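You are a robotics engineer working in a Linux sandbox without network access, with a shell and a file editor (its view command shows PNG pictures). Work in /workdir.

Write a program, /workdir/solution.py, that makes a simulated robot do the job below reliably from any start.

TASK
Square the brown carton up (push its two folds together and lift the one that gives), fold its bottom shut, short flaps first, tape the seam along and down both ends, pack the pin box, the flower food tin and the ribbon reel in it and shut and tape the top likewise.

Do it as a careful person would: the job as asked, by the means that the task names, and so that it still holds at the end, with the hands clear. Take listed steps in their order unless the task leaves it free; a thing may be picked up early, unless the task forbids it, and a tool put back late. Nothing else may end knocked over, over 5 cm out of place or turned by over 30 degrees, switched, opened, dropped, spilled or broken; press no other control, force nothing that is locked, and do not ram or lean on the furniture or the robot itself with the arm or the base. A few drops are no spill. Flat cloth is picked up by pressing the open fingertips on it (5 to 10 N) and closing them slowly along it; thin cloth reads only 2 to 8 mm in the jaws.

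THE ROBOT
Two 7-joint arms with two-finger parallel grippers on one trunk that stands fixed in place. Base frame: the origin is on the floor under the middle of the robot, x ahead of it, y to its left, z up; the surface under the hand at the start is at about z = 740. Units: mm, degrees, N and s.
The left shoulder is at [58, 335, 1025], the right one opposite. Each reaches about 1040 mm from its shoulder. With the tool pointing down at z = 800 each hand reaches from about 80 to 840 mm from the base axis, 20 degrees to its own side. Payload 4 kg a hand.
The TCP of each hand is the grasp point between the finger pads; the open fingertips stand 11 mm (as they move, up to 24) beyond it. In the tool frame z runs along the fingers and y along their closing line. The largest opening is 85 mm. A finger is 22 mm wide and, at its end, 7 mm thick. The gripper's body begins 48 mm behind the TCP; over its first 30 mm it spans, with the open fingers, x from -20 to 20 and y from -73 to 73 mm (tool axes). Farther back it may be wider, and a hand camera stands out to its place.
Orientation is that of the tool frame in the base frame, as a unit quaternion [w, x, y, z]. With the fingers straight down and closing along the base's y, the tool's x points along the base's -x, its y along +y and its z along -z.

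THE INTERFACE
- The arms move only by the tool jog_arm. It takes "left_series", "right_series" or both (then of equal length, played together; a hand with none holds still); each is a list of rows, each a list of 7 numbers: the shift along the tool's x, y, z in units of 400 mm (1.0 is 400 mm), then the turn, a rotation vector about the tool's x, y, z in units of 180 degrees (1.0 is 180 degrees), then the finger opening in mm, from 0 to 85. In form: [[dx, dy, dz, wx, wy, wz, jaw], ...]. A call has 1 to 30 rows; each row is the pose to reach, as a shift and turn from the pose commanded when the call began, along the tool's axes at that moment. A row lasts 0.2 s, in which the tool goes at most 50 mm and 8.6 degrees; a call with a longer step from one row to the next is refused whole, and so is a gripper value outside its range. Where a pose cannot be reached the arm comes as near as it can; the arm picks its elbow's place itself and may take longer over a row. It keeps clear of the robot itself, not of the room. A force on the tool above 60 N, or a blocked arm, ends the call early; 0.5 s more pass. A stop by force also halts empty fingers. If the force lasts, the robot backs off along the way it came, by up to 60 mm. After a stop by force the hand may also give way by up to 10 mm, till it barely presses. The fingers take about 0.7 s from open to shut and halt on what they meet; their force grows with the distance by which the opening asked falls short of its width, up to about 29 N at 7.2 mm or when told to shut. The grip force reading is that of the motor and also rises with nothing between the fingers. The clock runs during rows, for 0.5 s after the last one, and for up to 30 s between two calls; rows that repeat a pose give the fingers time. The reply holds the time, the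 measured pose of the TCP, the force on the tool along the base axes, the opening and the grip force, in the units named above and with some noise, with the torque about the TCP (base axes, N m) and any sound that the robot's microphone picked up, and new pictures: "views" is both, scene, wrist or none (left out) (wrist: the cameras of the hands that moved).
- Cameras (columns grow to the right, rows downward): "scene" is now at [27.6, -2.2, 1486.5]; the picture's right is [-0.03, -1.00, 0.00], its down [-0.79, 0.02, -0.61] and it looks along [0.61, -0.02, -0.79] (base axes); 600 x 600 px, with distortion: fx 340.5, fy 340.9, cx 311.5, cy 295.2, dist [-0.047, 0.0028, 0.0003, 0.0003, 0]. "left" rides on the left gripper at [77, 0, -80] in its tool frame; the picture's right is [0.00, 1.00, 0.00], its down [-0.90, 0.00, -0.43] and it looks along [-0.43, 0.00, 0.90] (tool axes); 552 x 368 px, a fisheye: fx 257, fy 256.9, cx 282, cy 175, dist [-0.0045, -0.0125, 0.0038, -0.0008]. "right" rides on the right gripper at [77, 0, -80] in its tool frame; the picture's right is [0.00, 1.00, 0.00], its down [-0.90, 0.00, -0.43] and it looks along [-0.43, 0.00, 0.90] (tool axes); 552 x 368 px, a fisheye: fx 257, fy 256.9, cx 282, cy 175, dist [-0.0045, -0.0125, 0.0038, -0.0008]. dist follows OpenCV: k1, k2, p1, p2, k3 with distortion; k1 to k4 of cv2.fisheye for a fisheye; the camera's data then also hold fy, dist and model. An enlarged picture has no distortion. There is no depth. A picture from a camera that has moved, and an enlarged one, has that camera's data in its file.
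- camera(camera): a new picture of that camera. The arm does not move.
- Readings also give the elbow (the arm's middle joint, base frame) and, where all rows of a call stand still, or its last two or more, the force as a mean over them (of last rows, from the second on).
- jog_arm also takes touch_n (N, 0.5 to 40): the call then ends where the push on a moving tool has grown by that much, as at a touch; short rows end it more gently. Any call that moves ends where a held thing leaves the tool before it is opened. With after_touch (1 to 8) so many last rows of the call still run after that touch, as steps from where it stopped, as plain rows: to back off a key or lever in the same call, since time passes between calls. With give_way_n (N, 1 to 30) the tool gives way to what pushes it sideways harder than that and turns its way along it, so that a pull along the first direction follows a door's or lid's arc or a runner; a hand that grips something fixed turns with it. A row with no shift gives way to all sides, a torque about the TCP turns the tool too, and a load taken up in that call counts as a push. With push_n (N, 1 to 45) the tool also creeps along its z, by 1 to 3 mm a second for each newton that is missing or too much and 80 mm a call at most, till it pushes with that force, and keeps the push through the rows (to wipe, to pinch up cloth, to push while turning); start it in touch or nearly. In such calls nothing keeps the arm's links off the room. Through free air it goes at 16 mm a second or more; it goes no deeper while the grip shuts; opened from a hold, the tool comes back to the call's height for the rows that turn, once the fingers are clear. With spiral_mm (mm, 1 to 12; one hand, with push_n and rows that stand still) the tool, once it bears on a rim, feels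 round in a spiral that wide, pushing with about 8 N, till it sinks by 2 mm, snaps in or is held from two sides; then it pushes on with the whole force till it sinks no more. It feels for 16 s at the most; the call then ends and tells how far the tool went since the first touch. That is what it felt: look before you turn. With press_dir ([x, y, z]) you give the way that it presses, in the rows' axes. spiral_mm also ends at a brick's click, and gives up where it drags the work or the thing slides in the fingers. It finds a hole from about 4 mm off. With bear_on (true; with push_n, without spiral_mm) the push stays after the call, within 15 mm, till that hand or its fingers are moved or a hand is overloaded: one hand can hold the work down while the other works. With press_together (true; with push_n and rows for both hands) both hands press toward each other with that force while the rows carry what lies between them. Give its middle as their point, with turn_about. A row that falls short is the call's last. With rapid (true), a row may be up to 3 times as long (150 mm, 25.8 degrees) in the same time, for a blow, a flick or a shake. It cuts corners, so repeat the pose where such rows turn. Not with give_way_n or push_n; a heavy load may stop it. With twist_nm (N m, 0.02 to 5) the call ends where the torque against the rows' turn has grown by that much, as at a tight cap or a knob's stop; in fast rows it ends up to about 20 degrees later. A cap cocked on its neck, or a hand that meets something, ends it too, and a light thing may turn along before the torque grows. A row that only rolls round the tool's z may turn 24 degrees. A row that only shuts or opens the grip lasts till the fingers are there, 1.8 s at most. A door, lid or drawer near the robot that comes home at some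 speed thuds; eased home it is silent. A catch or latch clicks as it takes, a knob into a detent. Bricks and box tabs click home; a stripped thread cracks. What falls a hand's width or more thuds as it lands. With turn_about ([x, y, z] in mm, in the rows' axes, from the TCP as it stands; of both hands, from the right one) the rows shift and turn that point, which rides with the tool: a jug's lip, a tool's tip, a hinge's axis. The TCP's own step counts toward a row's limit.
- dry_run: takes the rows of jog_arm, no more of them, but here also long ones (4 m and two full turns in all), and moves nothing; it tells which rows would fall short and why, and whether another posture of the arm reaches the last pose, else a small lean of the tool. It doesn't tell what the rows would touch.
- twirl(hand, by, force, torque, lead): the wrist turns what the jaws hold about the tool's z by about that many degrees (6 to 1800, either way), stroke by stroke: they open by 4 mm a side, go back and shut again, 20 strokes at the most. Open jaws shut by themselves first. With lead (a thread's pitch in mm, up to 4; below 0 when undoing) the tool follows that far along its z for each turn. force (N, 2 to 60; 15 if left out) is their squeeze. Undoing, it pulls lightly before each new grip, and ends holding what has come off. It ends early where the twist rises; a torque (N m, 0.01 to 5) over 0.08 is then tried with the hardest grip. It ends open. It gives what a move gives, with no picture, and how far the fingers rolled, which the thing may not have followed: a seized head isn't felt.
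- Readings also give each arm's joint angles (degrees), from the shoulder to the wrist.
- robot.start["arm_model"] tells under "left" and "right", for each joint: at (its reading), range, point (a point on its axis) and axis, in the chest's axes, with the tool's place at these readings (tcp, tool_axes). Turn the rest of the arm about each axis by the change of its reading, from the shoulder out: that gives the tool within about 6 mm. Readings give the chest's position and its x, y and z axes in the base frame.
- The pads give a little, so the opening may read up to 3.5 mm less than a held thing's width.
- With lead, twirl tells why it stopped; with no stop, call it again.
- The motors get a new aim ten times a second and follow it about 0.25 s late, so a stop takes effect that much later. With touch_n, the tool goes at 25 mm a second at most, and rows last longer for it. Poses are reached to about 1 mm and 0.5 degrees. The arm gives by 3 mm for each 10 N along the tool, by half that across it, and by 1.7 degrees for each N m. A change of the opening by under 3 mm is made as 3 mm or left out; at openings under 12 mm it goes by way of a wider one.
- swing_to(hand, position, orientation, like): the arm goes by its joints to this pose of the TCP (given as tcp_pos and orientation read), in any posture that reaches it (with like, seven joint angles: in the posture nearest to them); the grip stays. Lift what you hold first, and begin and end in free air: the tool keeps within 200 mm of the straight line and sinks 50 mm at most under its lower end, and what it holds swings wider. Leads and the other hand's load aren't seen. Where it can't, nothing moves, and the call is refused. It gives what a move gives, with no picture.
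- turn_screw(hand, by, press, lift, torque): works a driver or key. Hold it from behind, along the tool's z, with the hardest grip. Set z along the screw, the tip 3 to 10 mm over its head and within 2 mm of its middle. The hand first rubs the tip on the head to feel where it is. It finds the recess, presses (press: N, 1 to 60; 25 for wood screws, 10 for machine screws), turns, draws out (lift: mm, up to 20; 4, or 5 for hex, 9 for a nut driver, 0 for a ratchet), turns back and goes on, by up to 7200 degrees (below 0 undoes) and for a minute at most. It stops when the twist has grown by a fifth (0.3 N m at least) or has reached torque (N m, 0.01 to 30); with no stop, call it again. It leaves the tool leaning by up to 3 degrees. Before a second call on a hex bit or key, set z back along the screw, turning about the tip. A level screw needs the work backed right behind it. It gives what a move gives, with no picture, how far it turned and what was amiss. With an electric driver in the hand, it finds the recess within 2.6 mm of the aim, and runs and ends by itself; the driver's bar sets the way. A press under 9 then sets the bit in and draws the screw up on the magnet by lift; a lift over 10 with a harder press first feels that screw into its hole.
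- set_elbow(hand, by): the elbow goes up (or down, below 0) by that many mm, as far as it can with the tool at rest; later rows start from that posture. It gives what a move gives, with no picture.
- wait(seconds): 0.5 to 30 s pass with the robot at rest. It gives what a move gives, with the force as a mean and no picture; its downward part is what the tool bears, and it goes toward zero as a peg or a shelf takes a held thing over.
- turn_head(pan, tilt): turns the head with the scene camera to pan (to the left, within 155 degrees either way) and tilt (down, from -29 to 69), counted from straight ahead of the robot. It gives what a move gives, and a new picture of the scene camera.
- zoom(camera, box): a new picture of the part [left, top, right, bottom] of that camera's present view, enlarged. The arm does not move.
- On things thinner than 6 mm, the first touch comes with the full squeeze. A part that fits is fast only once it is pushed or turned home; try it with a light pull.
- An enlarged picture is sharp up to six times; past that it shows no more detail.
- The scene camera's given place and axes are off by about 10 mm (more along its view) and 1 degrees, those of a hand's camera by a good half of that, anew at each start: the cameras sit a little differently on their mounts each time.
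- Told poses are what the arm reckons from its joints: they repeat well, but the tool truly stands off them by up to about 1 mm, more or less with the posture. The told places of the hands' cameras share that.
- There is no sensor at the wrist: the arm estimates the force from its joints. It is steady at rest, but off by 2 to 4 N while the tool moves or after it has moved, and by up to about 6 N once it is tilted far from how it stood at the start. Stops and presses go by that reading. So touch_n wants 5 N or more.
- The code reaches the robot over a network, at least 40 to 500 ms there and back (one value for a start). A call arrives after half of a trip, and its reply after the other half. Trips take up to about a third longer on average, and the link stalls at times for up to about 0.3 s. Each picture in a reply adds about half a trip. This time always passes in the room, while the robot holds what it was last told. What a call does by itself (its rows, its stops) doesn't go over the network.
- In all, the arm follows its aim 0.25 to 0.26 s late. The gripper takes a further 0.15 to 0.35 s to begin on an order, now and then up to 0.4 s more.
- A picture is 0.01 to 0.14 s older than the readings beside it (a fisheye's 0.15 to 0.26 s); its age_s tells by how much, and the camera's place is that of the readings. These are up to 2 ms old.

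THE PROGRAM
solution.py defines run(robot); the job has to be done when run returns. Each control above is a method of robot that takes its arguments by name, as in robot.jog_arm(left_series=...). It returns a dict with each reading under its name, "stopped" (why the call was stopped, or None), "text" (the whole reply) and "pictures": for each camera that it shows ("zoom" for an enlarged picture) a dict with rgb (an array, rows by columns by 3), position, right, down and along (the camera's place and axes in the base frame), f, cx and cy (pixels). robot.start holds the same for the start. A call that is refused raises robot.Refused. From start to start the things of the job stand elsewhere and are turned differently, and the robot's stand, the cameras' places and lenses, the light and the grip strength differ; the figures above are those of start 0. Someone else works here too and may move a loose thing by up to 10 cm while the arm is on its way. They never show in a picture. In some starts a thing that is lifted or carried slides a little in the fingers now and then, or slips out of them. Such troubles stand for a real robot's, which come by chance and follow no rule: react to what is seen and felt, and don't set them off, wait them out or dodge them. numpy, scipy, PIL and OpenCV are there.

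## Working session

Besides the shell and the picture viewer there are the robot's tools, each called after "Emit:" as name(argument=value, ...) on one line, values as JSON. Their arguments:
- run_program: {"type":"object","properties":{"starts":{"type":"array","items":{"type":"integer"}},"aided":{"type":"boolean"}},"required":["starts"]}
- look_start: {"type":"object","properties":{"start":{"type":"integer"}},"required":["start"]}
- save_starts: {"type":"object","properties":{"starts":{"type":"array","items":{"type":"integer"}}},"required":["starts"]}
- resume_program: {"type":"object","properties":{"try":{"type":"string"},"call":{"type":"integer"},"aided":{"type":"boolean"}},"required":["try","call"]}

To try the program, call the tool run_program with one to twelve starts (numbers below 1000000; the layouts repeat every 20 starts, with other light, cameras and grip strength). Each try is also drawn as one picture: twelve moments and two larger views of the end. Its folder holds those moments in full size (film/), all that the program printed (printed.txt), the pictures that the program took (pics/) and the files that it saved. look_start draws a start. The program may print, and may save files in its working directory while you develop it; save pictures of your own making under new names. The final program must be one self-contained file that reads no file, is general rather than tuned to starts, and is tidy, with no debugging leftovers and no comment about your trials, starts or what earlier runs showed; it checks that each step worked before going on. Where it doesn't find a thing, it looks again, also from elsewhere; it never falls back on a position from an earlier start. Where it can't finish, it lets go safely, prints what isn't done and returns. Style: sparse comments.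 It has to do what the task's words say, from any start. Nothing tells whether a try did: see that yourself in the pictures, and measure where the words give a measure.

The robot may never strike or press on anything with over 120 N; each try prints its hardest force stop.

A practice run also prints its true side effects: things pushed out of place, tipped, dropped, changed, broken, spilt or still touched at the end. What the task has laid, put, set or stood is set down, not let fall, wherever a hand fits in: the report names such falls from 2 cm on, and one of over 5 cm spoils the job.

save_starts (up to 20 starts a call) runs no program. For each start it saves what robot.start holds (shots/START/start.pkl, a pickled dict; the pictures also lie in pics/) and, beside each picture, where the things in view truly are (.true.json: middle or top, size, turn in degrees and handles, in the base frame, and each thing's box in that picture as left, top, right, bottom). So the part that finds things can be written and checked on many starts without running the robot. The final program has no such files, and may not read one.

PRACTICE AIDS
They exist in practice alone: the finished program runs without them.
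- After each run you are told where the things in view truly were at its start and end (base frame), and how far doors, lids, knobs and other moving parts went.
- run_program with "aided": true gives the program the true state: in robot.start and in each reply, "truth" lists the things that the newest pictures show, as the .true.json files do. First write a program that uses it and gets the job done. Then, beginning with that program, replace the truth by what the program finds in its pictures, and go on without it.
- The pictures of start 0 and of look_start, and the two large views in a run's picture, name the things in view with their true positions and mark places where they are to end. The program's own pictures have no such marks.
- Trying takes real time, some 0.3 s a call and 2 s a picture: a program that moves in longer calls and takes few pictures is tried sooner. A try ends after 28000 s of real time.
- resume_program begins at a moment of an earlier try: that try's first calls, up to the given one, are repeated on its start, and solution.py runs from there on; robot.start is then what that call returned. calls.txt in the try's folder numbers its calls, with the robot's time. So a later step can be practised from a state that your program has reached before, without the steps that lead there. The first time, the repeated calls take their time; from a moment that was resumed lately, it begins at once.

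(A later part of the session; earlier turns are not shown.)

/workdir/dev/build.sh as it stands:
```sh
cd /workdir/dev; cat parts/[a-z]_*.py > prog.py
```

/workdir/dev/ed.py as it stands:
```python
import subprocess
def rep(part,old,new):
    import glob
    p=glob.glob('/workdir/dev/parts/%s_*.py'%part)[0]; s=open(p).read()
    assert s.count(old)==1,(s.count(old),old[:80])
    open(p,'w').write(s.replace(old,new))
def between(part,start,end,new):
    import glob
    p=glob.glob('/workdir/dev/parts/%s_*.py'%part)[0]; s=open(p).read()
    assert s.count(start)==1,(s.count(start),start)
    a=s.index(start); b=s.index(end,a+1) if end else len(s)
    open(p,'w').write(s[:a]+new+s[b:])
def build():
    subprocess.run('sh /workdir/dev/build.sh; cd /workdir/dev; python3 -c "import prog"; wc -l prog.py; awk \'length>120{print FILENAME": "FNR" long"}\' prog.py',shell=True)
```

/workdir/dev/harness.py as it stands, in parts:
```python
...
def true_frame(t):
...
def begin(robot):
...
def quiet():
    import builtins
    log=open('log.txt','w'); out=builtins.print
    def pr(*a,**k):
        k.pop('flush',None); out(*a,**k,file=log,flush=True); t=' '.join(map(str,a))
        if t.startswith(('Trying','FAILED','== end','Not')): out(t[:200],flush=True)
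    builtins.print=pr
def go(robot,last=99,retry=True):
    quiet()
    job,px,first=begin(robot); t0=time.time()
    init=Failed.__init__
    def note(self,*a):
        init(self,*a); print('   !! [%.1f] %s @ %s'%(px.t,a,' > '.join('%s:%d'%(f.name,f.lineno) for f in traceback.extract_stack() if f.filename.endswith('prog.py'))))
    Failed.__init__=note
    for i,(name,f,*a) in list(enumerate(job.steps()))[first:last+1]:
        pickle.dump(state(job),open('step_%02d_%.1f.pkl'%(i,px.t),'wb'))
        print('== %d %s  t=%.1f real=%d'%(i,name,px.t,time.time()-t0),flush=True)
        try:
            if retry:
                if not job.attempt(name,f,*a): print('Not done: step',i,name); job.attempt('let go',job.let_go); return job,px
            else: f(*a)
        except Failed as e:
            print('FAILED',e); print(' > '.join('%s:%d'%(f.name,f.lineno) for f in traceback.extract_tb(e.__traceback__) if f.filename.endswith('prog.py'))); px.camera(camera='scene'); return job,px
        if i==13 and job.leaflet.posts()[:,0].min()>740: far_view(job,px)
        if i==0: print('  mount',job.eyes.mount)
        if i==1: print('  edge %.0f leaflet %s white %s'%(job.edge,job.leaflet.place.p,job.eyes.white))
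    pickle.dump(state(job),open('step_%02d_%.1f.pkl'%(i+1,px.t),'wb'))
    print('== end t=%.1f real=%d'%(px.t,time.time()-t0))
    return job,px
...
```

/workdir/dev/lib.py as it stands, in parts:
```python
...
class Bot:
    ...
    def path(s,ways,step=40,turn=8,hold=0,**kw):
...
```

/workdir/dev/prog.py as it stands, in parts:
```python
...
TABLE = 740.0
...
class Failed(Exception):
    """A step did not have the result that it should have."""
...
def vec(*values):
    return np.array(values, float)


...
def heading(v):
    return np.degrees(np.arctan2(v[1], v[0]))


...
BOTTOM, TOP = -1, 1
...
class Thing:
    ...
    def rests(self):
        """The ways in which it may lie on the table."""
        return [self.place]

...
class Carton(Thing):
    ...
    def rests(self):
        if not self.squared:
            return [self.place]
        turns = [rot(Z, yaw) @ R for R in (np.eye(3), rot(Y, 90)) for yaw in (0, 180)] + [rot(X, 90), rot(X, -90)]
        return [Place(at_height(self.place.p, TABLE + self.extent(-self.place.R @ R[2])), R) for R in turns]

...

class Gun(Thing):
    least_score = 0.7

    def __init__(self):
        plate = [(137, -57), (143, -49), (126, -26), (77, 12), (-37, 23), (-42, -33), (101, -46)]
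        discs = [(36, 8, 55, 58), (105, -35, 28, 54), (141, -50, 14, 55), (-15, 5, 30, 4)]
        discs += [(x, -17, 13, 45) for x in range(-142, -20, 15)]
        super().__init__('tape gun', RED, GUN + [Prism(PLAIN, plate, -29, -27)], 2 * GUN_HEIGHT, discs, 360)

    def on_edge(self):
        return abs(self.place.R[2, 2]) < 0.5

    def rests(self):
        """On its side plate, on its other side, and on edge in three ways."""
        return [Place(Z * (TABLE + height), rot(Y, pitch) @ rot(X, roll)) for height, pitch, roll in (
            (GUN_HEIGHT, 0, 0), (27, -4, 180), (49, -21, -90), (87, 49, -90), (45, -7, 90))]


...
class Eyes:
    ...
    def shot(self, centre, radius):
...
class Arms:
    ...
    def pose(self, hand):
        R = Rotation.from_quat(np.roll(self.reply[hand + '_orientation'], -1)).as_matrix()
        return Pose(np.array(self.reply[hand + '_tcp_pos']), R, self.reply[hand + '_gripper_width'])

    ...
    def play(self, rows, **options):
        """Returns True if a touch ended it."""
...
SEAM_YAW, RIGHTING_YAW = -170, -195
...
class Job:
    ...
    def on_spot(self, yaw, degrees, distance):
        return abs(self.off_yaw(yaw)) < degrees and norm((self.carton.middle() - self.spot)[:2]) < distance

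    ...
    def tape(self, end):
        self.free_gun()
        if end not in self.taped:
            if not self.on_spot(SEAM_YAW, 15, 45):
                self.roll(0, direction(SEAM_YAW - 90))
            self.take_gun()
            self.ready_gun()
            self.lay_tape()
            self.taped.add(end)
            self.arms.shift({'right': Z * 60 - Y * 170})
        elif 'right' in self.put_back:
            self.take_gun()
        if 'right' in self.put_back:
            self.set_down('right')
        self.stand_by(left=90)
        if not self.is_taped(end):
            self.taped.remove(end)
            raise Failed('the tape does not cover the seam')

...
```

```bash
cd /workdir; head -32 runs/079_start7/log.txt | cut -c1-230; grep -n "out of reach" runs/079_start7/moves.txt | head -4 | cut -c1-420; echo; head -24 runs/080_start62/log.txt | cut -c1-200; nproc; uptime
```

```text
   resync left [-1.8 -0.5 -1.5] [2.4 0.5] ['let_go', 'park', 'fly']
  [676] z02 1.07 carton [ 471.4 -104.6  861.5] yaw 0.4 skew 88 ERR [-0.5 -0.3  0.5] [ 0.  -0.  -0.2] true skew 87 folds 46/90/45/90 0/?/?/? 
  [676] z03 0.92 tape gun [ 554.9 -246.7  769. ] yaw -176.0 ERR [-0.1 -0.7  0. ] 0.0 
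  [676] z04 1.71 pin box [605.3 139.  754. ] yaw 51.1 ERR [-0.7  0.   0. ] 0.1 
  [676] z05 1.81 ribbon reel [385.  126.3 755. ] yaw 0.0 ERR [-1.   0.3  0. ] 0.0 
  [676] z06 1.74 flower food tin [493.2 133.2 760. ] yaw 0.0 ERR [-0.8  0.2  0. ] 0.0 
  [710] z07 0.91 tape gun [ 554.9 -246.7  769. ] yaw -176.0 ERR [-0.1 -0.7  0. ] 0.0 
   ![716] ['drag_gun:1317'] stopped in row 9 (right hand): the force on the tool changed by as much as was asked; the commanded pose now lies on the row's line, as far along as the tool got
  [734] z09 1.12 tape gun [ 600.5 -377.2  769. ] yaw -165.8 ERR [ 0.5 -1.2  0. ] 0.2 
  [765] z10 1.10 tape gun [ 600.5 -377.2  769. ] yaw -165.8 ERR [ 0.5 -1.2  0. ] 0.2 
  [793] z11 0.92 tape gun [ 540.8 -399.4  769. ] yaw -49.7 ERR [1.8 0.6 0. ] 0.3 
  [830] z12 1.08 carton [ 471.7 -104.5  861.5] yaw 0.5 skew 88 ERR [-0.1 -0.3  0.5] [ 0.  -0.  -0.1] true skew 87 folds 46/90/45/90 0/0/0/? 
  [836] z13 1.02 gun in hand [ 45.  -17.  -10.7] -14.56740355404084 true [ 43.3 -15.4 -10.4] tau -14.8
   ![841] ['fly:639'] right hand out of reach, approached as far as the arm can: row 11 (row 11: joint 4 at its end (1 is at the shoulder); short by 17.0 mm and 2.0 degrees)
Trying to cycle: a pose is out of reach
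  [864] z15 1.08 carton [ 471.7 -104.5  861.5] yaw 0.6 skew 88 ERR [-0.1  0.8  0.5] [ 0. -0. -0.] true skew 87 folds 46/90/45/90 0/?/?/? 
  [864] z16 1.22 tape gun [ 547.4 -464.8  769. ] yaw 14.7 ERR [-0.6  0.2  0. ] 0.7 
  [864] z17 1.70 pin box [605.3 139.  754. ] yaw 51.1 ERR [-0.7  0.   0. ] 0.1 
  [864] z18 1.81 ribbon reel [385.  126.3 755. ] yaw 0.0 ERR [-1.   0.3  0. ] 0.0 
  [864] z19 1.74 flower food tin [493.2 133.2 760. ] yaw 0.0 ERR [-0.8  0.2  0. ] 0.0 
  [903] z20 1.21 tape gun [ 547.4 -464.8  769. ] yaw 14.7 ERR [-0.6  0.2  0. ] 0.7 
  [941] z21 1.08 carton [ 471.7 -104.5  861.5] yaw 0.6 skew 88 ERR [-0.1  0.8  0.5] [ 0. -0. -0.] true skew 87 folds 46/90/45/90 0/0/0/? 
  [947] z22 1.00 gun in hand [ 43.  -17.   -9.2] -13.902908075967138 true [ 43.  -16.2  -9.5] tau -14.5
   ![952] ['fly:639'] right hand out of reach, approached as far as the arm can: row 11 (row 11: joint 4 at its end (1 is at the shoulder); short by 18.0 mm and 2.0 degrees)
Trying to cycle: a pose is out of reach
  [975] z24 1.07 carton [ 471.7 -104.5  861.5] yaw 0.6 skew 88 ERR [-0.1  0.8  0.5] [ 0. -0. -0.] true skew 87 folds 46/90/45/90 0/?/?/? 
  [975] z25 1.22 tape gun [ 541.5 -466.3  769. ] yaw 14.8 ERR [-0.5  0.7  0. ] 0.8 
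  [975] z26 1.71 pin box [605.3 139.  754. ] yaw 51.1 ERR [-0.7  0.   0. ] 0.1 
  [975] z27 1.81 ribbon reel [385.  126.3 755. ] yaw 0.0 ERR [-1.   0.3  0. ] 0.0 
  [975] z28 1.74 flower food tin [493.2 133.2 760. ] yaw 0.0 ERR [-0.8  0.2  0. ] 0.0 
  [1011] z29 1.21 tape gun [ 541.5 -466.3  769. ] yaw 14.8 ERR [-0.5  0.7  0. ] 0.8 
  [1048] z30 1.08 carton [ 471.7 -104.5  861.5] yaw 0.6 skew 88 ERR [-0.1  0.8  0.5] [ 0. -0. -0.] true skew 87 folds 46/90/45/90 0/0/0/? 
41:[840.9] attempt:1725>fly:639 | r12 [222 -107 1129] F[-0.3 -3.6 -6.5] M[35 9 -29] w22.1 q[-67 78 -92 145 -47 30 -7] !! right hand out of reach, approached as far as the arm can: row 11 (row 11: joint 4 at its end (1 is at the shoulder); short by 17.0 mm and 2.0 degrees)
68:[952.0] attempt:1725>fly:639 | r12 [224 -108 1129] F[0.2 -3.1 -6.9] M[32 -2 2] w22.1 q[-64 91 -104 145 -15 18 -44] !! right hand out of reach, approached as far as the arm can: row 11 (row 11: joint 4 at its end (1 is at the shoulder); short by 18.0 mm and 2.0 degrees)
95:[1059.7] attempt:1725>fly:639 | r12 [224 -110 1128] F[-1. -2.3 -7.8] M[65 13 -17] w22.1 q[-63 96 -109 145 7 18 -68] !! right hand out of reach, approached as far as the arm can: row 11 (row 11: joint 4 at its end (1 is at the shoulder); short by 19.0 mm and 2.0 degrees)
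123:[1163.9] attempt:1725>fly:639 | r12 [234 -101 1136] F[0. -3.9 -7.6] M[51 10 -9] w21.4 q[-63 90 -108 145 -8 14 -56] !! right hand out of reach, approached as far as the arm can: row 11 (row 11: joint 4 at its end (1 is at the shoulder); short by 34.0 mm and 3.0 degrees)

  [590] z02 1.30 carton [ 488.5 -134.7  861.5] yaw 15.2 skew 86 ERR [-0.3  0.4  0.5] [ 0.  -0.   0.1] true skew 87 folds 44/90/44/88 1/?/?/? 
  [590] z03 1.11 tape gun [ 499.4 -345.1  827. ] yaw -96.9 ERR [ 0.4 -0.1  0. ] 0.1 tilt 90 
  [590] z04 1.72 pin box [639.6 121.6 754. ] yaw 135.2 ERR [-0.4 -0.4  0. ] 0.2 
  [590] z05 1.79 ribbon reel [400.3 127.3 755. ] yaw 0.0 ERR [-0.7  0.3  0. ] 0.0 
  [590] z06 1.62 flower food tin [489.8 106.4 760. ] yaw 0.0 ERR [-0.2  0.4  0. ] 0.0 
  [613] z07 1.10 tape gun [ 499.4 -345.1  827. ] yaw -96.9 ERR [ 0.4 -0.1  0. ] 0.1 tilt 90 
   ![618] ['tip_gun:1296'] stopped in row 10 (right hand): the force on the tool changed by as much as was asked; the commanded pose now lies on the row's line, as far along as the tool got
  [626] z12 0.63 tape gun [ 496.7 -400.1  767. ] yaw 131.1 ERR [1.7 1.9 0. ] 0.1 tilt 176 FAILED
  [675] z18 0.60 tape gun [ 496.1 -402.6  767. ] yaw 130.3 ERR [ 1.1 -0.6  0. ] -0.7 tilt 176 FAILED
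  [705] z23 0.65 tape gun [ 493.9 -401.   767. ] yaw 130.5 ERR [-1.1  1.   0. ] -0.5 tilt 176 FAILED
  [732] z27 0.46 tape gun [ 493.9 -401.   767. ] yaw 130.5 ERR [-1.1  1.   0. ] -0.5 tilt 176 FAILED
  [737] z31 0.64 tape gun [ 493.9 -401.   767. ] yaw 130.5 ERR [-1.1  1.   0. ] -0.5 tilt 176 FAILED
Trying to cycle: the tape gun is not where it was
   resync right [ 0.5  0.3 -2.5] [2.6 0.5] ['let_go', 'park', 'fly']
  [747] z33 1.30 carton [ 488.5 -134.7  861.5] yaw 15.2 skew 86 ERR [-0.3  0.4  0.5] [ 0.  -0.   0.1] true skew 87 folds 44/90/44/88 1/?/?/0 
  [747] z37 0.62 tape gun [ 496.7 -400.   767. ] yaw 131.2 ERR [1.7 2.  0. ] 0.2 tilt 176 FAILED
   resync right [-1.1  1.2  0.6] [1.7 0.3] ['take_stock', 'find', 'fly']
  [799] z43 0.56 tape gun [ 494.2 -403.1  767. ] yaw 130.3 ERR [-0.8 -1.1  0. ] -0.7 tilt 176 FAILED
  [826] z48 0.64 tape gun [ 495.9 -401.8  767. ] yaw 130.6 ERR [0.9 0.2 0. ] -0.4 tilt 176 FAILED
  [826] z49 1.72 pin box [639.6 121.6 754. ] yaw 135.2 ERR [-0.4 -0.4  0. ] 0.2 
  [826] z50 1.79 ribbon reel [400.3 127.3 755. ] yaw 0.0 ERR [-0.7  0.3  0. ] 0.0 
  [826] z51 1.61 flower food tin [489.8 106.4 760. ] yaw 0.0 ERR [-0.2  0.4  0. ] 0.0 
  [851] z55 0.49 tape gun [ 495.9 -401.8  767. ] yaw 130.6 ERR [0.9 0.2 0. ] -0.4 tilt 176 FAILED
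  [855] z59 0.64 tape gun [ 495.9 -401.8  767. ] yaw 130.6 ERR [0.9 0.2 0. ] -0.4 tilt 176 FAILED
2
 09:29:13 up 18:35,  0 users,  load average: 0.07, 0.05, 0.08
```

View /workdir/runs/080_start62/film.png

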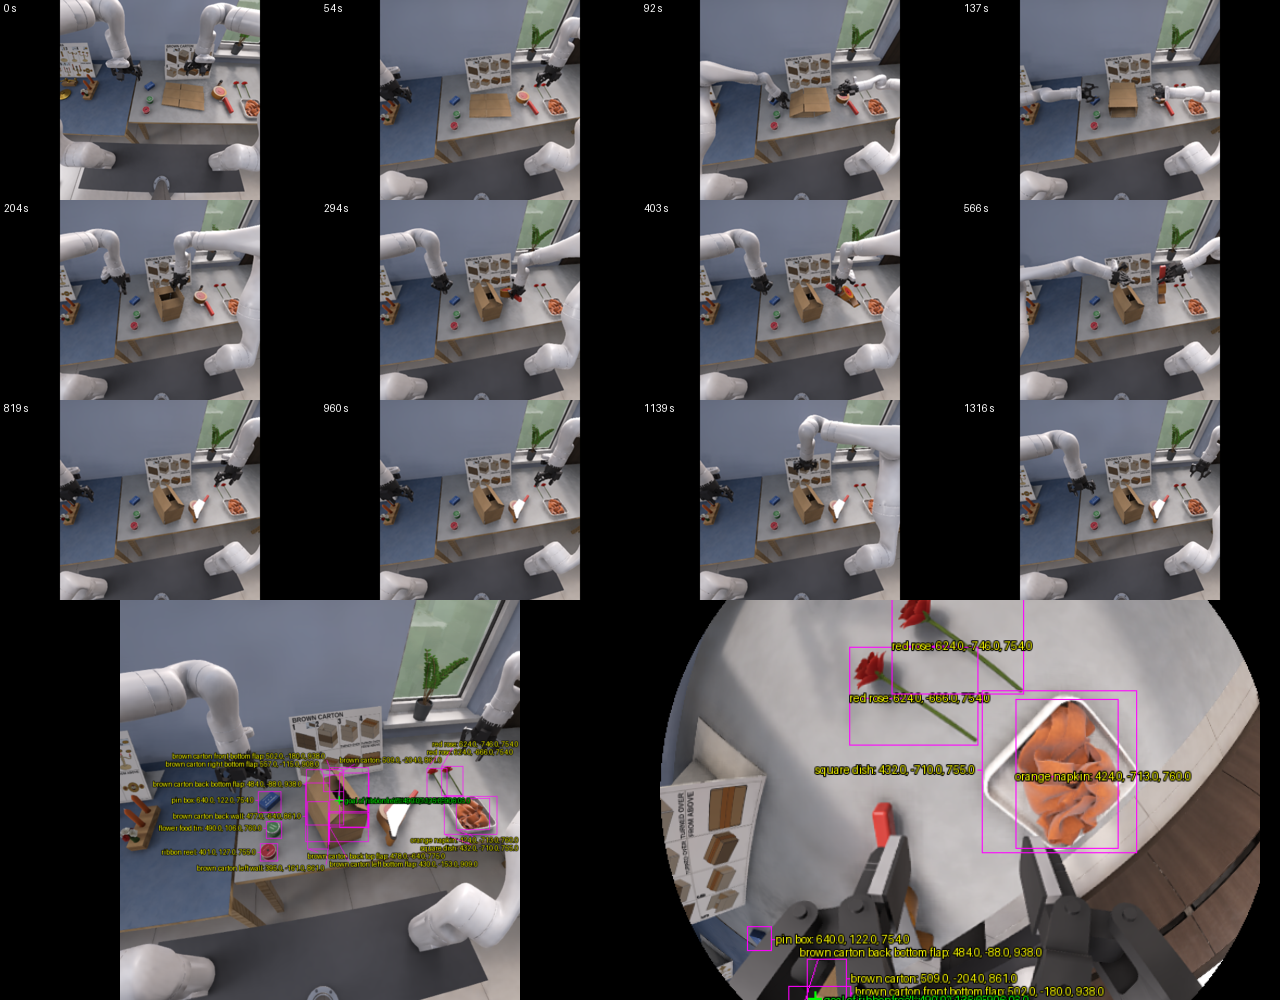

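```bash
cd /workdir/dev; python3 - <<'EOF'
from ed import *
rep('b','''class Gun(Thing):
    least_score = 0.7

''','''class Gun(Thing):
''')
rep('b','''    def on_edge(self):''','''    @property
    def least_score(self):
        """Upside down, its bare plate hides most of its colours."""
        return 0.5 if self.place.R[2, 2] < -0.5 else 0.7

    def on_edge(self):''')
rep('f','self.on_spot(SEAM_YAW, 15, 45)','self.on_spot(SEAM_YAW, 13, 35)')
build()
EOF
python3 - <<'EOF'
s=open('/workdir/dev/harness.py').read()
s=s.replace("def go(robot,last=99,retry=True):\n    quiet()\n    job,px,first=begin(robot); t0=time.time()","def go(robot,last=99,retry=True,hook=None):\n    quiet()\n    job,px,first=begin(robot); t0=time.time()\n    if hook: hook(job,px)")
s=s.replace("if i==13 and job.leaflet","if not hook and i==13 and job.leaflet")
s+='''
def droppers(job,px):
    """The whole job, with the gun let go on its way there in both tapings and on its way home in one."""
    a=job.arms; rng=np.random.default_rng(int(px.start['left_tcp_pos'][0]*10+px.start['right_tcp_pos'][1]*-7)); play=a.play
    plan={(BOTTOM,'there'):int(rng.integers(15,72)),(TOP,'there'):int(rng.integers(15,72)),(int(rng.choice([BOTTOM,TOP])),'home'):int(rng.integers(0,18))}
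    prog.TRIES=5
    def p2(rows,**k):
        names=[f.name for f in traceback.extract_stack() if f.filename.endswith('prog.py')]
        phase='there' if {'take_gun','right_gun'}&set(names) or ('ready_gun' in names and 'fly' not in names) else 'home' if 'set_down' in names and 'tape' in names else None
        key=(TOP if job.carton.place.R[2,1]>0 else BOTTOM,phase)
        if key in plan and 'right' in a.carrying and 'right' in rows and 'grip' not in names:
            n=len(rows['right'])
            if plan[key]<n:
                i=plan.pop(key); a.carrying.discard('right')
                try: play({h:p[:i]+[q._replace(jaw=45) if h=='right' else q for q in (p+p[-1:]*4)[i:i+3]] for h,p in rows.items()})
                except Failed: pass
                px.wait(seconds=1); job.eyes.shot(vec(560,-300,TABLE+60),480); g=px.truth.get('red tape gun'); c=true_frame(px.truth)
                cv2.imwrite('drop_%02d.jpg'%px.n,px.shot['rgb'][...,::-1])
                print('Trying DROP z%02d'%px.n,key,names[2:4],'row %d/%d'%(i,n),a.pose('right').p.round(),'->',g and (g['centre'],g['yaw'],g['tilt']),'carton',c and (c.p.round(),round(heading(c.R[:,0]))))
                raise Failed('dropped')
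            plan[key]-=n
        return play(rows,**k)
    a.play=p2
'''
open('/workdir/dev/harness.py','w').write(s)
EOF
cd /workdir; cat > solution.py <<'EOF'
import sys; sys.path.insert(0,'/workdir/dev')
from harness import *
def run(robot): go(robot,hook=droppers)
EOF
python3 -c "
import sys; sys.path.insert(0,'/workdir/dev')
from harness import *
g=Gun(); print(g.least_score, len(g.rests()))
import pyflakes" 2>&1 | tail -2; cat dev/vis.py | head -8
```

```text
1755 prog.py
ModuleNotFoundError: No module named 'pyflakes'
0.7 5
import sys,json,pickle,glob,time; sys.path.insert(0,'/workdir/dev')
from prog import *
import prog
np.set_printoptions(precision=1, suppress=True, linewidth=200)
def load(path):
    c=json.load(open(path[:-4]+'.json')); c['rgb']=cv2.imread(path)[:,:,::-1].copy(); return c
def q2m(q): return Rotation.from_quat(np.roll(q,-1)).as_matrix()
COL={PLAIN:(255,255,0),CARD:(0,255,0),TAPE:(0,255,255),RED:(255,0,255),BLUE:(0,128,255),GREEN:(0,0,255),DARK:(0,255,0),WHITE:(0,0,255)}
```

Emit:
run_program(starts=[120,122,123,125,126,128,130,133,135], aided=true)

```text
start 120: the program ran to its end; ended at 1232 s after 480 calls; force stops 0; side effects: none; picture: runs/082_start120/film.png
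truly, at the start (base frame, mm): brown carton middle [439.0, -25.0, 742.0], turned -52.0 degrees; pin box middle [419.0, 228.0, 754.0], turned 4.0 degrees; brown carton inside top [404.0, -52.0, 813.0], turned -52.0 degrees; flower food tin middle [679.0, 79.0, 760.0], turned 15.0 degrees; ribbon reel middle [563.0, 179.0, 755.0], turned -91.0 degrees; brown carton back wall middle [525.0, -135.0, 751.0], turned to 178.0 degrees (shut 90.0, open 0.0); brown carton back bottom flap middle [457.0, -188.0, 751.0], turned to 0.0 degrees (shut 90.0, open 0.0); brown carton left top flap middle [485.0, 50.0, 748.0], turned to 0.0 degrees (shut 90.0, open 0.0); brown carton back top flap middle [593.0, -81.0, 751.0], turned to 0.0 degrees (shut 90.0, open 0.0); brown carton front top flap middle [507.0, 29.0, 742.0], turned to 0.0 degrees (shut 90.0, open 0.0); brown carton left wall middle [420.0, -1.0, 748.0], turned to 2.0 degrees (shut 90.0, open 0.0); brown carton front bottom flap middle [371.0, -78.0, 742.0], turned to 0.0 degrees (shut 90.0, open 0.0); brown carton left bottom flap middle [355.0, -52.0, 748.0], turned to 0.0 degrees (shut 90.0, open 0.0); red tape gun middle [548.0, -420.0, 769.0], turned 3.0 degrees; carton leaflet middle [883.0, -95.0, 873.0], turned -89.0 degrees
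truly, at the end (base frame, mm): brown carton middle [547.0, -164.0, 792.0], turned -178.0 degrees; pin box middle [486.0, -92.0, 761.0], turned -1.0 degrees; brown carton inside top [545.0, -93.0, 748.0], turned -178.0 degrees; flower food tin middle [553.0, -100.0, 765.0], turned 13.0 degrees; ribbon reel middle [606.0, -97.0, 762.0], turned -87.0 degrees; red tape gun middle [537.0, -420.0, 769.0], turned 4.0 degrees; orange napkin middle [424.0, -663.0, 760.0], its own corners [[451.0, -688.0, 745.0], [498.0, -729.0, 751.0], [360.0, -686.0, 753.0], [357.0, -595.0, 744.0]], 16% lying open; square dish middle [432.0, -660.0, 755.0], turned -90.0 degrees; brown carton front top flap middle [546.0, -129.0, 843.0], turned to 90.2 degrees (shut 90.0, open 0.0); red rose middle [624.0, -615.0, 754.0], turned -63.0 degrees; brown carton right top flap middle [475.0, -93.0, 839.0], turned to 90.0 degrees (shut 90.0, open 0.0); taped posy middle [519.0, 676.0, 795.0], turned 90.0 degrees; short dinner candle middle [587.0, 675.0, 810.0], turned 90.0 degrees
truly, parts that move: brown carton back wall turns from 90 (shut) to 0 (open) degrees: 178 at the start, 45 to 178 on the way, 92.8 at the end; brown carton back bottom flap turns from 90 (shut) to 0 (open) degrees: 0 at the start, 0 to 90.4 on the way, 90 at the end; brown carton left top flap turns from 90 (shut) to 0 (open) degrees: 0 at the start, 0 to 149.5 on the way, 90.1 at the end; brown carton back top flap turns from 90 (shut) to 0 (open) degrees: 0 at the start, -1 to 90.4 on the way, 90.3 at the end; brown carton front top flap turns from 90 (shut) to 0 (open) degrees: 0 at the start, -0.3 to 90.3 on the way, 90.2 at the end; brown carton left wall turns from 90 (shut) to 0 (open) degrees: 2 at the start,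 2 to 135 on the way, 87.2 at the end; brown carton front bottom flap turns from 90 (shut) to 0 (open) degrees: 0 at the start, -0.1 to 90.4 on the way, 90 at the end; brown carton left bottom flap turns from 90 (shut) to 0 (open) degrees: 0 at the start, 0 to 153.1 on the way, 89.7 at the end
Trying DROP z25 (-1, 'there') ['take_gun', 'move'] row 11/18 [ 501. -341.  928.] -> ([430.0, -351.0, 769.0], -46.0, 0) carton (array([ 510., -128.,  861.]), 6)
Trying to tape the bottom: dropped
Trying DROP z58 (1, 'there') ['ready_gun', 'right_gun'] row 16/18 [ 500. -340. 1055.] -> ([460.0, -344.0, 769.0], 148.0, 0) carton (array([ 513., -135.,  792.]), -169)
Trying to tape the top: dropped
Trying to tape the top: a pose is out of reach
Trying DROP z72 (1, 'home') ['set_down', 'fly'] row 0/14 [ 276. -374. 1071.] -> ([317.0, -365.0, 993.0], 10.0, 86) carton (array([ 515., -135.,  792.]), -170)
Trying to tape the top: dropped
== end t=1231.7 real=2334

start 122: the program ran to its end; ended at 1148 s after 465 calls; force stops 0; side effects: none; picture: runs/082_start122/film.png
truly, at the start (base frame, mm): brown carton middle [565.0, -100.0, 742.0], turned -99.0 degrees; pin box middle [639.0, 122.0, 754.0], turned 135.0 degrees; brown carton inside top [521.0, -94.0, 813.0], turned -99.0 degrees; flower food tin middle [490.0, 107.0, 760.0], turned -126.0 degrees; ribbon reel middle [401.0, 127.0, 755.0], turned 130.0 degrees; brown carton back wall middle [544.0, -239.0, 751.0], turned to 178.0 degrees (shut 90.0, open 0.0); brown carton back top flap middle [630.0, -251.0, 751.0], turned to 0.0 degrees (shut 90.0, open 0.0); brown carton back bottom flap middle [459.0, -226.0, 751.0], turned to 0.0 degrees (shut 90.0, open 0.0); red tape gun middle [536.0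, -480.0, 769.0], turned 8.0 degrees; brown carton front top flap middle [650.0, -113.0, 742.0], turned to 0.0 degrees (shut 90.0, open 0.0); brown carton left wall middle [570.0, -70.0, 748.0], turned to 2.0 degrees (shut 90.0, open 0.0); brown carton left top flap middle [651.0, -83.0, 748.0], turned to 0.0 degrees (shut 90.0, open 0.0); carton leaflet middle [836.0, -218.0, 873.0], turned -86.0 degrees; brown carton front bottom flap middle [480.0, -87.0, 742.0], turned to 0.0 degrees (shut 90.0, open 0.0); brown carton left bottom flap middle [488.0, -58.0, 748.0], turned to 0.0 degrees (shut 90.0, open 0.0)
truly, at the end (base frame, mm): brown carton middle [527.0, -205.0, 792.0], turned -170.0 degrees; pin box middle [455.0, -145.0, 761.0], turned -169.0 degrees; brown carton inside top [515.0, -134.0, 748.0], turned -170.0 degrees; flower food tin middle [524.0, -134.0, 766.0], turned -116.0 degrees; ribbon reel middle [584.0, -123.0, 762.0], turned 144.0 degrees; red tape gun middle [513.0, -485.0, 769.0], turned 8.0 degrees; brown carton front top flap middle [521.0, -170.0, 843.0], turned to 90.3 degrees (shut 90.0, open 0.0); brown carton right top flap middle [446.0, -145.0, 839.0], turned to 90.0 degrees (shut 90.0, open 0.0); orange napkin middle [424.0, -713.0, 760.0], its own corners [[451.0, -738.0, 745.0], [498.0, -779.0, 751.0], [360.0, -736.0, 753.0], [357.0, -645.0, 744.0]], 16% lying open; taped posy middle [519.0, 626.0, 795.0], turned 90.0 degrees; square dish middle [432.0, -710.0, 755.0], turned -90.0 degrees; brown carton right wall middle [411.0, -152.0, 792.0], turned to 87.3 degrees (shut 90.0, open 0.0); short dinner candle middle [587.0, 625.0, 810.0], turned 90.0 degrees; brown carton back top flap middle [502.0, -100.0, 843.0], turned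 to 90.3 degrees (shut 90.0, open 0.0); brown carton left top flap middle [577.0, -125.0, 839.0], turned to 90.2 degrees (shut 90.0, open 0.0); brown carton front bottom flap middle [521.0, -170.0, 742.0], turned to 90.0 degrees (shut 90.0, open 0.0)
truly, parts that move: brown carton back wall turns from 90 (shut) to 0 (open) degrees: 178 at the start, 45 to 178 on the way, 92.7 at the end; brown carton back top flap turns from 90 (shut) to 0 (open) degrees: 0 at the start, -0.9 to 90.4 on the way, 90.3 at the end; brown carton back bottom flap turns from 90 (shut) to 0 (open) degrees: 0 at the start, 0 to 90.4 on the way, 90 at the end; brown carton front top flap turns from 90 (shut) to 0 (open) degrees: 0 at the start, -0.2 to 90.3 on the way, 90.3 at the end; brown carton left wall turns from 90 (shut) to 0 (open) degrees: 2 at the start, 2 to 135 on the way, 87.3 at the end; brown carton left top flap turns from 90 (shut) to 0 (open) degrees: 0 at the start, 0 to 149.5 on the way, 90.2 at the end; brown carton front bottom flap turns from 90 (shut) to 0 (open) degrees: 0 at the start, 0 to 90.3 on the way, 90 at the end; brown carton left bottom flap turns from 90 (shut) to 0 (open) degrees: 0 at the start, 0 to 148.6 on the way, 89.7 at the end
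Trying DROP z22 (-1, 'there') ['ready_gun', 'right_gun'] row 4/18 [ 500. -340. 1054.] -> ([571.0, -401.0, 767.0], -130.0, 176) carton (array([ 510., -135.,  861.]), 10)
Trying to tape the bottom: dropped
Trying DROP z33 (-1, 'home') ['set_down', 'fly'] row 8/14 [ 428. -473. 1044.] -> ([421.0, -252.0, 768.0], -49.0, 177) carton (array([ 517., -124.,  861.]), 10)
Trying to tape the bottom: dropped
Trying DROP z68 (1, 'there') ['ready_gun', 'right_gun'] row 9/18 [ 500. -339. 1056.] -> ([514.0, -260.0, 769.0], -163.0, 0) carton (array([ 514., -133.,  792.]), -170)
Trying to tape the top: dropped
== end t=1147.5 real=2341

start 123: the program ran to its end; ended at 432 s after 166 calls; force stops 0; side effects: none; picture: runs/082_start123/film.png
truly, at the start (base frame, mm): pin box middle [744.0, 79.0, 754.0], turned 94.0 degrees; brown carton inside top [593.0, -104.0, 813.0], turned -137.0 degrees; flower food tin middle [567.0, 114.0, 760.0], turned 166.0 degrees; ribbon reel middle [423.0, 131.0, 755.0], turned 137.0 degrees; brown carton back top flap middle [580.0, -295.0, 751.0], turned to 0.0 degrees (shut 90.0, open 0.0); brown carton back wall middle [521.0, -232.0, 751.0], turned to 178.0 degrees (shut 90.0, open 0.0); brown carton back bottom flap middle [462.0, -169.0, 751.0], turned to 0.0 degrees (shut 90.0, open 0.0); brown carton front top flap middle [682.0, -200.0, 742.0], turned to 0.0 degrees (shut 90.0, open 0.0); brown carton left top flap middle [701.0, -176.0, 748.0], turned to 0.0 degrees (shut 90.0, open 0.0); brown carton left wall middle [645.0, -116.0, 748.0], turned to 2.0 degrees (shut 90.0, open 0.0); brown carton front bottom flap middle [564.0, -74.0, 742.0], turned to 0.0 degrees (shut 90.0, open 0.0); brown carton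 left bottom flap middle [589.0, -56.0, 748.0], turned to 0.0 degrees (shut 90.0, open 0.0); red tape gun middle [676.0, -522.0, 769.0], turned -1.0 degrees; carton leaflet middle [883.0, -216.0, 873.0], turned -93.0 degrees
truly, at the end (base frame, mm): brown carton middle [523.0, -206.0, 861.0], turned 9.0 degrees; pin box middle [744.0, 79.0, 754.0], turned 94.0 degrees; brown carton inside top [511.0, -136.0, 906.0], turned 9.0 degrees; flower food tin middle [567.0, 114.0, 760.0], turned 166.0 degrees; ribbon reel middle [423.0, 131.0, 755.0], turned 137.0 degrees; brown carton front bottom flap middle [519.0, -181.0, 937.0], turned to 45.9 degrees (shut 90.0, open 0.0); brown carton left bottom flap middle [449.0, -147.0, 908.0], turned to 90.6 degrees (shut 90.0, open 0.0); brown carton left wall middle [414.0, -151.0, 861.0], turned to 87.2 degrees (shut 90.0, open 0.0); taped posy middle [569.0, 575.0, 795.0], turned 90.0 degrees; brown carton front top flap middle [523.0, -206.0, 775.0], turned to 0.3 degrees (shut 90.0, open 0.0); brown carton right bottom flap middle [580.0, -123.0, 908.0], turned to 90.0 degrees (shut 90.0, open 0.0); brown carton back bottom flap middle [510.0, -89.0, 937.0], turned to 45.7 degrees (shut 90.0, open 0.0); short dinner candle middle [637.0, 575.0, 810.0], turned 90.0 degrees; brown carton left top flap middle [414.0, -151.0, 779.0], turned to -0.0 degrees (shut 90.0, open 0.0); orange napkin middle [474.0, -763.0, 760.0], its own corners [[500.0, -789.0, 745.0], [548.0, -829.0, 751.0], [410.0, -787.0, 753.0], [406.0, -695.0, 744.0]], 16% lying open; square dish middle [482.0, -760.0, 755.0], turned -90.0 degrees
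truly, parts that move: brown carton back top flap turns from 90 (shut) to 0 (open) degrees: 0 at the start, 0 to 0.5 on the way, 0.5 at the end; brown carton back wall turns from 90 (shut) to 0 (open) degrees: 178 at the start, 45 to 178 on the way, 92.8 at the end; brown carton back bottom flap turns from 90 (shut) to 0 (open) degrees: 0 at the start, 0 to 90.3 on the way, 45.7 at the end; brown carton front top flap turns from 90 (shut) to 0 (open) degrees: 0 at the start, 0 to 1.1 on the way, 0.3 at the end; brown carton left top flap turns from 90 (shut) to 0 (open) degrees: 0 at the start, 0 to 0 on the way, -0 at the end; brown carton left wall turns from 90 (shut) to 0 (open) degrees: 2 at the start, 2 to 135 on the way, 87.2 at the end; brown carton front bottom flap turns from 90 (shut) to 0 (open) degrees: 0 at the start, 0 to 90.3 on the way, 45.9 at the end; brown carton left bottom flap turns from 90 (shut) to 0 (open) degrees: 0 at the start, 0 to 151.7 on the way, 90.6 at the end
Trying to tape the bottom: it slipped out of the fingers
Trying to tape the bottom: a pose is out of reach
Trying to tape the bottom: a pose is out of reach
Trying to tape the bottom: a pose is out of reach
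Trying to tape the bottom: a pose is out of reach
Not done: step 6 tape the bottom

start 125: the program ran to its end; ended at 1492 s after 516 calls; force stops 0; side effects: tape gun on the floor; picture: runs/082_start125/film.png
truly, at the start (base frame, mm): brown carton middle [517.0, -116.0, 742.0], turned -70.0 degrees; pin box middle [727.0, -40.0, 754.0], turned 148.0 degrees; brown carton inside top [475.0, -131.0, 813.0], turned -70.0 degrees; flower food tin middle [593.0, 137.0, 760.0], turned 49.0 degrees; ribbon reel middle [460.0, 128.0, 755.0], turned 172.0 degrees; brown carton back wall middle [565.0, -247.0, 751.0], turned to 178.0 degrees (shut 90.0, open 0.0); brown carton back bottom flap middle [485.0, -277.0, 751.0], turned to 0.0 degrees (shut 90.0, open 0.0); brown carton back top flap middle [646.0, -217.0, 751.0], turned to 0.0 degrees (shut 90.0, open 0.0); brown carton front bottom flap middle [436.0, -146.0, 742.0], turned to 0.0 degrees (shut 90.0, open 0.0); brown carton left wall middle [506.0, -88.0, 748.0], turned to 2.0 degrees (shut 90.0, open 0.0); brown carton left bottom flap middle [429.0, -116.0, 748.0], turned to 0.0 degrees (shut 90.0, open 0.0); brown carton front top flap middle [598.0, -86.0, 742.0], turned to 0.0 degrees (shut 90.0, open 0.0); red tape gun middle [688.0, -515.0, 769.0], turned -3.0 degrees; brown carton left top flap middle [583.0, -59.0, 748.0], turned to 0.0 degrees (shut 90.0, open 0.0); carton leaflet middle [899.0, -184.0, 873.0], turned -87.0 degrees
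truly, at the end (base frame, mm): brown carton middle [528.0, -205.0, 792.0], turned -170.0 degrees; pin box middle [456.0, -145.0, 761.0], turned 10.0 degrees; brown carton inside top [516.0, -135.0, 748.0], turned -170.0 degrees; flower food tin middle [524.0, -133.0, 765.0], turned 61.0 degrees; ribbon reel middle [583.0, -122.0, 762.0], turned -178.0 degrees; brown carton front top flap middle [522.0, -170.0, 843.0], turned to 90.2 degrees (shut 90.0, open 0.0); taped posy middle [569.0, 576.0, 795.0], turned 90.0 degrees; brown carton right top flap middle [448.0, -145.0, 839.0], turned to 90.0 degrees (shut 90.0, open 0.0); short dinner candle middle [637.0, 575.0, 810.0], turned 90.0 degrees; brown carton right wall middle [413.0, -153.0, 792.0], turned to 88.1 degrees (shut 90.0, open 0.0); brown carton back top flap middle [505.0, -100.0, 843.0], turned to 90.3 degrees (shut 90.0, open 0.0); orange napkin middle [474.0, -763.0, 760.0], its own corners [[501.0, -788.0, 745.0], [548.0, -829.0, 751.0], [410.0, -786.0, 753.0], [407.0, -695.0, 744.0]], 16% lying open; brown carton left top flap middle [579.0, -124.0, 839.0], turned to 90.1 degrees (shut 90.0, open 0.0); square dish middle [482.0, -760.0, 755.0], turned -90.0 degrees; candle holder block middle [637.0, 575.0, 755.0], turned -90.0 degrees; brown carton front bottom flap middle [522.0, -170.0, 742.0], turned to 90.0 degrees (shut 90.0, open 0.0)
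truly, parts that move: brown carton back wall turns from 90 (shut) to 0 (open) degrees: 178 at the start, 45 to 178 on the way, 91.9 at the end; brown carton back bottom flap turns from 90 (shut) to 0 (open) degrees: 0 at the start, 0 to 90.5 on the way, 90 at the end; brown carton back top flap turns from 90 (shut) to 0 (open) degrees: 0 at the start, -1.2 to 90.4 on the way, 90.3 at the end; brown carton front bottom flap turns from 90 (shut) to 0 (open) degrees: 0 at the start, 0 to 90.4 on the way, 90 at the end; brown carton left wall turns from 90 (shut) to 0 (open) degrees: 2 at the start, 2 to 135 on the way, 88.1 at the end; brown carton left bottom flap turns from 90 (shut) to 0 (open) degrees: 0 at the start, 0 to 142.4 on the way, 89.7 at the end; brown carton front top flap turns from 90 (shut) to 0 (open) degrees: 0 at the start, -0.2 to 90.3 on the way, 90.2 at the end; brown carton left top flap turns from 90 (shut) to 0 (open) degrees: 0 at the start, 0 to 145.4 on the way, 90.1 at the end
Trying DROP z25 (-1, 'there') ['take_gun', 'move'] row 4/18 [ 500. -338.  906.] -> ([499.0, -372.0, 769.0], -8.0, 0) carton (array([ 510., -134.,  861.]), 9)
Trying to tape the bottom: dropped
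Trying to pack the flower food tin: the flower food tin is not in the fingers
Trying DROP z65 (1, 'there') ['ready_gun', 'right_gun'] row 10/18 [ 536. -339. 1055.] -> ([568.0, -363.0, 769.0], 140.0, 0) carton (array([ 513., -134.,  792.]), -170)
Trying to tape the top: dropped
Trying DROP z75 (1, 'home') ['set_down', 'fly'] row 1/14 [ 338. -406. 1064.] -> ([381.0, -399.0, 988.0], 1.0, 82) carton (array([ 516., -134.,  792.]), -170)
Trying to tape the top: dropped
Trying to tape the top: the tape gun is not where it was
Trying to tape the top: the tape gun is not where it was
Trying to tape the top: the tape gun is not where it was
Not done: step 13 tape the top

start 126: the program ran to its end; ended at 1100 s after 432 calls; force stops 0; side effects: none; picture: runs/082_start126/film.png
truly, at the start (base frame, mm): brown carton middle [445.0, 37.0, 742.0], turned -86.0 degrees; pin box middle [654.0, 214.0, 754.0], turned 95.0 degrees; brown carton inside top [401.0, 34.0, 813.0], turned -86.0 degrees; flower food tin middle [455.0, 216.0, 760.0], turned -168.0 degrees; ribbon reel middle [576.0, 235.0, 755.0], turned -167.0 degrees; brown carton back wall middle [454.0, -102.0, 751.0], turned to 178.0 degrees (shut 90.0, open 0.0); brown carton back top flap middle [540.0, -97.0, 751.0], turned to 0.0 degrees (shut 90.0, open 0.0); brown carton back bottom flap middle [367.0, -108.0, 751.0], turned to 0.0 degrees (shut 90.0, open 0.0); brown carton left wall middle [443.0, 67.0, 748.0], turned to 2.0 degrees (shut 90.0, open 0.0); brown carton front top flap middle [531.0, 42.0, 742.0], turned to 0.0 degrees (shut 90.0, open 0.0); brown carton left top flap middle [525.0, 72.0, 748.0], turned to 0.0 degrees (shut 90.0, open 0.0); brown carton front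 bottom flap middle [359.0, 32.0, 742.0], turned to 0.0 degrees (shut 90.0, open 0.0); brown carton left bottom flap middle [361.0, 62.0, 748.0], turned to 0.0 degrees (shut 90.0, open 0.0); carton leaflet middle [832.0, 67.0, 873.0], turned -94.0 degrees; red tape gun middle [565.0, -381.0, 769.0], turned 0.0 degrees
truly, at the end (base frame, mm): brown carton middle [522.0, -198.0, 792.0], turned -172.0 degrees; pin box middle [452.0, -139.0, 761.0], turned -171.0 degrees; brown carton inside top [512.0, -127.0, 748.0], turned -172.0 degrees; flower food tin middle [521.0, -130.0, 765.0], turned -160.0 degrees; ribbon reel middle [580.0, -119.0, 762.0], turned -160.0 degrees; red tape gun middle [552.0, -408.0, 769.0], turned 2.0 degrees; orange napkin middle [425.0, -628.0, 760.0], its own corners [[448.0, -659.0, 745.0], [492.0, -702.0, 752.0], [359.0, -645.0, 753.0], [365.0, -553.0, 745.0]], 16% lying open; square dish middle [433.0, -626.0, 755.0], turned -96.0 degrees; brown carton front top flap middle [517.0, -162.0, 843.0], turned to 90.2 degrees (shut 90.0, open 0.0); brown carton right top flap middle [443.0, -135.0, 839.0], turned to 90.0 degrees (shut 90.0, open 0.0); red rose middle [624.0, -566.0, 754.0], turned -63.0 degrees; brown carton right wall middle [408.0, -141.0, 792.0], turned to 87.3 degrees (shut 90.0, open 0.0); brown carton left top flap middle [575.0, -120.0, 839.0], turned to 90.2 degrees (shut 90.0, open 0.0); red rose middle [624.0, -646.0, 754.0], turned -63.0 degrees; brown carton back top flap middle [501.0, -92.0, 843.0], turned to 90.3 degrees (shut 90.0, open 0.0); brown carton front bottom flap middle [517.0, -162.0, 742.0], turned to 90.0 degrees (shut 90.0, open 0.0)
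truly, parts that move: brown carton back wall turns from 90 (shut) to 0 (open) degrees: 178 at the start, 45 to 178 on the way, 92.7 at the end; brown carton back top flap turns from 90 (shut) to 0 (open) degrees: 0 at the start, -0.6 to 90.4 on the way, 90.3 at the end; brown carton back bottom flap turns from 90 (shut) to 0 (open) degrees: 0 at the start, 0 to 90.4 on the way, 90 at the end; brown carton left wall turns from 90 (shut) to 0 (open) degrees: 2 at the start, 2 to 135 on the way, 87.3 at the end; brown carton front top flap turns from 90 (shut) to 0 (open) degrees: 0 at the start, -0.2 to 90.3 on the way, 90.2 at the end; brown carton left top flap turns from 90 (shut) to 0 (open) degrees: 0 at the start, 0 to 149.5 on the way, 90.2 at the end; brown carton front bottom flap turns from 90 (shut) to 0 (open) degrees: 0 at the start, -0.1 to 90.4 on the way, 90 at the end; brown carton left bottom flap turns from 90 (shut) to 0 (open) degrees: 0 at the start, 0 to 153.7 on the way, 89.7 at the end
Trying DROP z51 (1, 'there') ['take_gun', 'move'] row 16/18 [ 500. -340.  941.] -> ([505.0, -362.0, 769.0], -126.0, 0) carton (array([ 510., -126.,  792.]), -172)
Trying to tape the top: dropped
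Trying DROP z59 (1, 'home') ['set_down', 'fly'] row 8/14 [ 442. -408. 1027.] -> ([428.0, -302.0, 767.0], -35.0, 176) carton (array([ 512., -127.,  792.]), -172)
Trying to tape the top: dropped
== end t=1100.2 real=2018

start 128: the program ran to its end; ended at 656 s after 238 calls; force stops 0; side effects: none; picture: runs/082_start128/film.png
truly, at the start (base frame, mm): brown carton middle [493.0, -128.0, 742.0], turned -101.0 degrees; pin box middle [662.0, 96.0, 754.0], turned 66.0 degrees; brown carton inside top [449.0, -120.0, 813.0], turned -101.0 degrees; flower food tin middle [534.0, 107.0, 760.0], turned -9.0 degrees; ribbon reel middle [679.0, -22.0, 755.0], turned -111.0 degrees; brown carton back top flap middle [553.0, -281.0, 751.0], turned to 0.0 degrees (shut 90.0, open 0.0); brown carton back wall middle [468.0, -265.0, 751.0], turned to 178.0 degrees (shut 90.0, open 0.0); red tape gun middle [566.0, -491.0, 769.0], turned 24.0 degrees; brown carton back bottom flap middle [383.0, -250.0, 751.0], turned to 0.0 degrees (shut 90.0, open 0.0); brown carton front top flap middle [578.0, -143.0, 742.0], turned to 0.0 degrees (shut 90.0, open 0.0); brown carton left top flap middle [580.0, -113.0, 748.0], turned to 0.0 degrees (shut 90.0, open 0.0); brown carton left wall middle [499.0, -98.0, 748.0], turned to 2.0 degrees (shut 90.0, open 0.0); brown carton front bottom flap middle [408.0, -112.0, 742.0], turned to 0.0 degrees (shut 90.0, open 0.0); brown carton left bottom flap middle [418.0, -83.0, 748.0], turned to 0.0 degrees (shut 90.0, open 0.0); carton leaflet middle [887.0, -254.0, 873.0], turned -83.0 degrees
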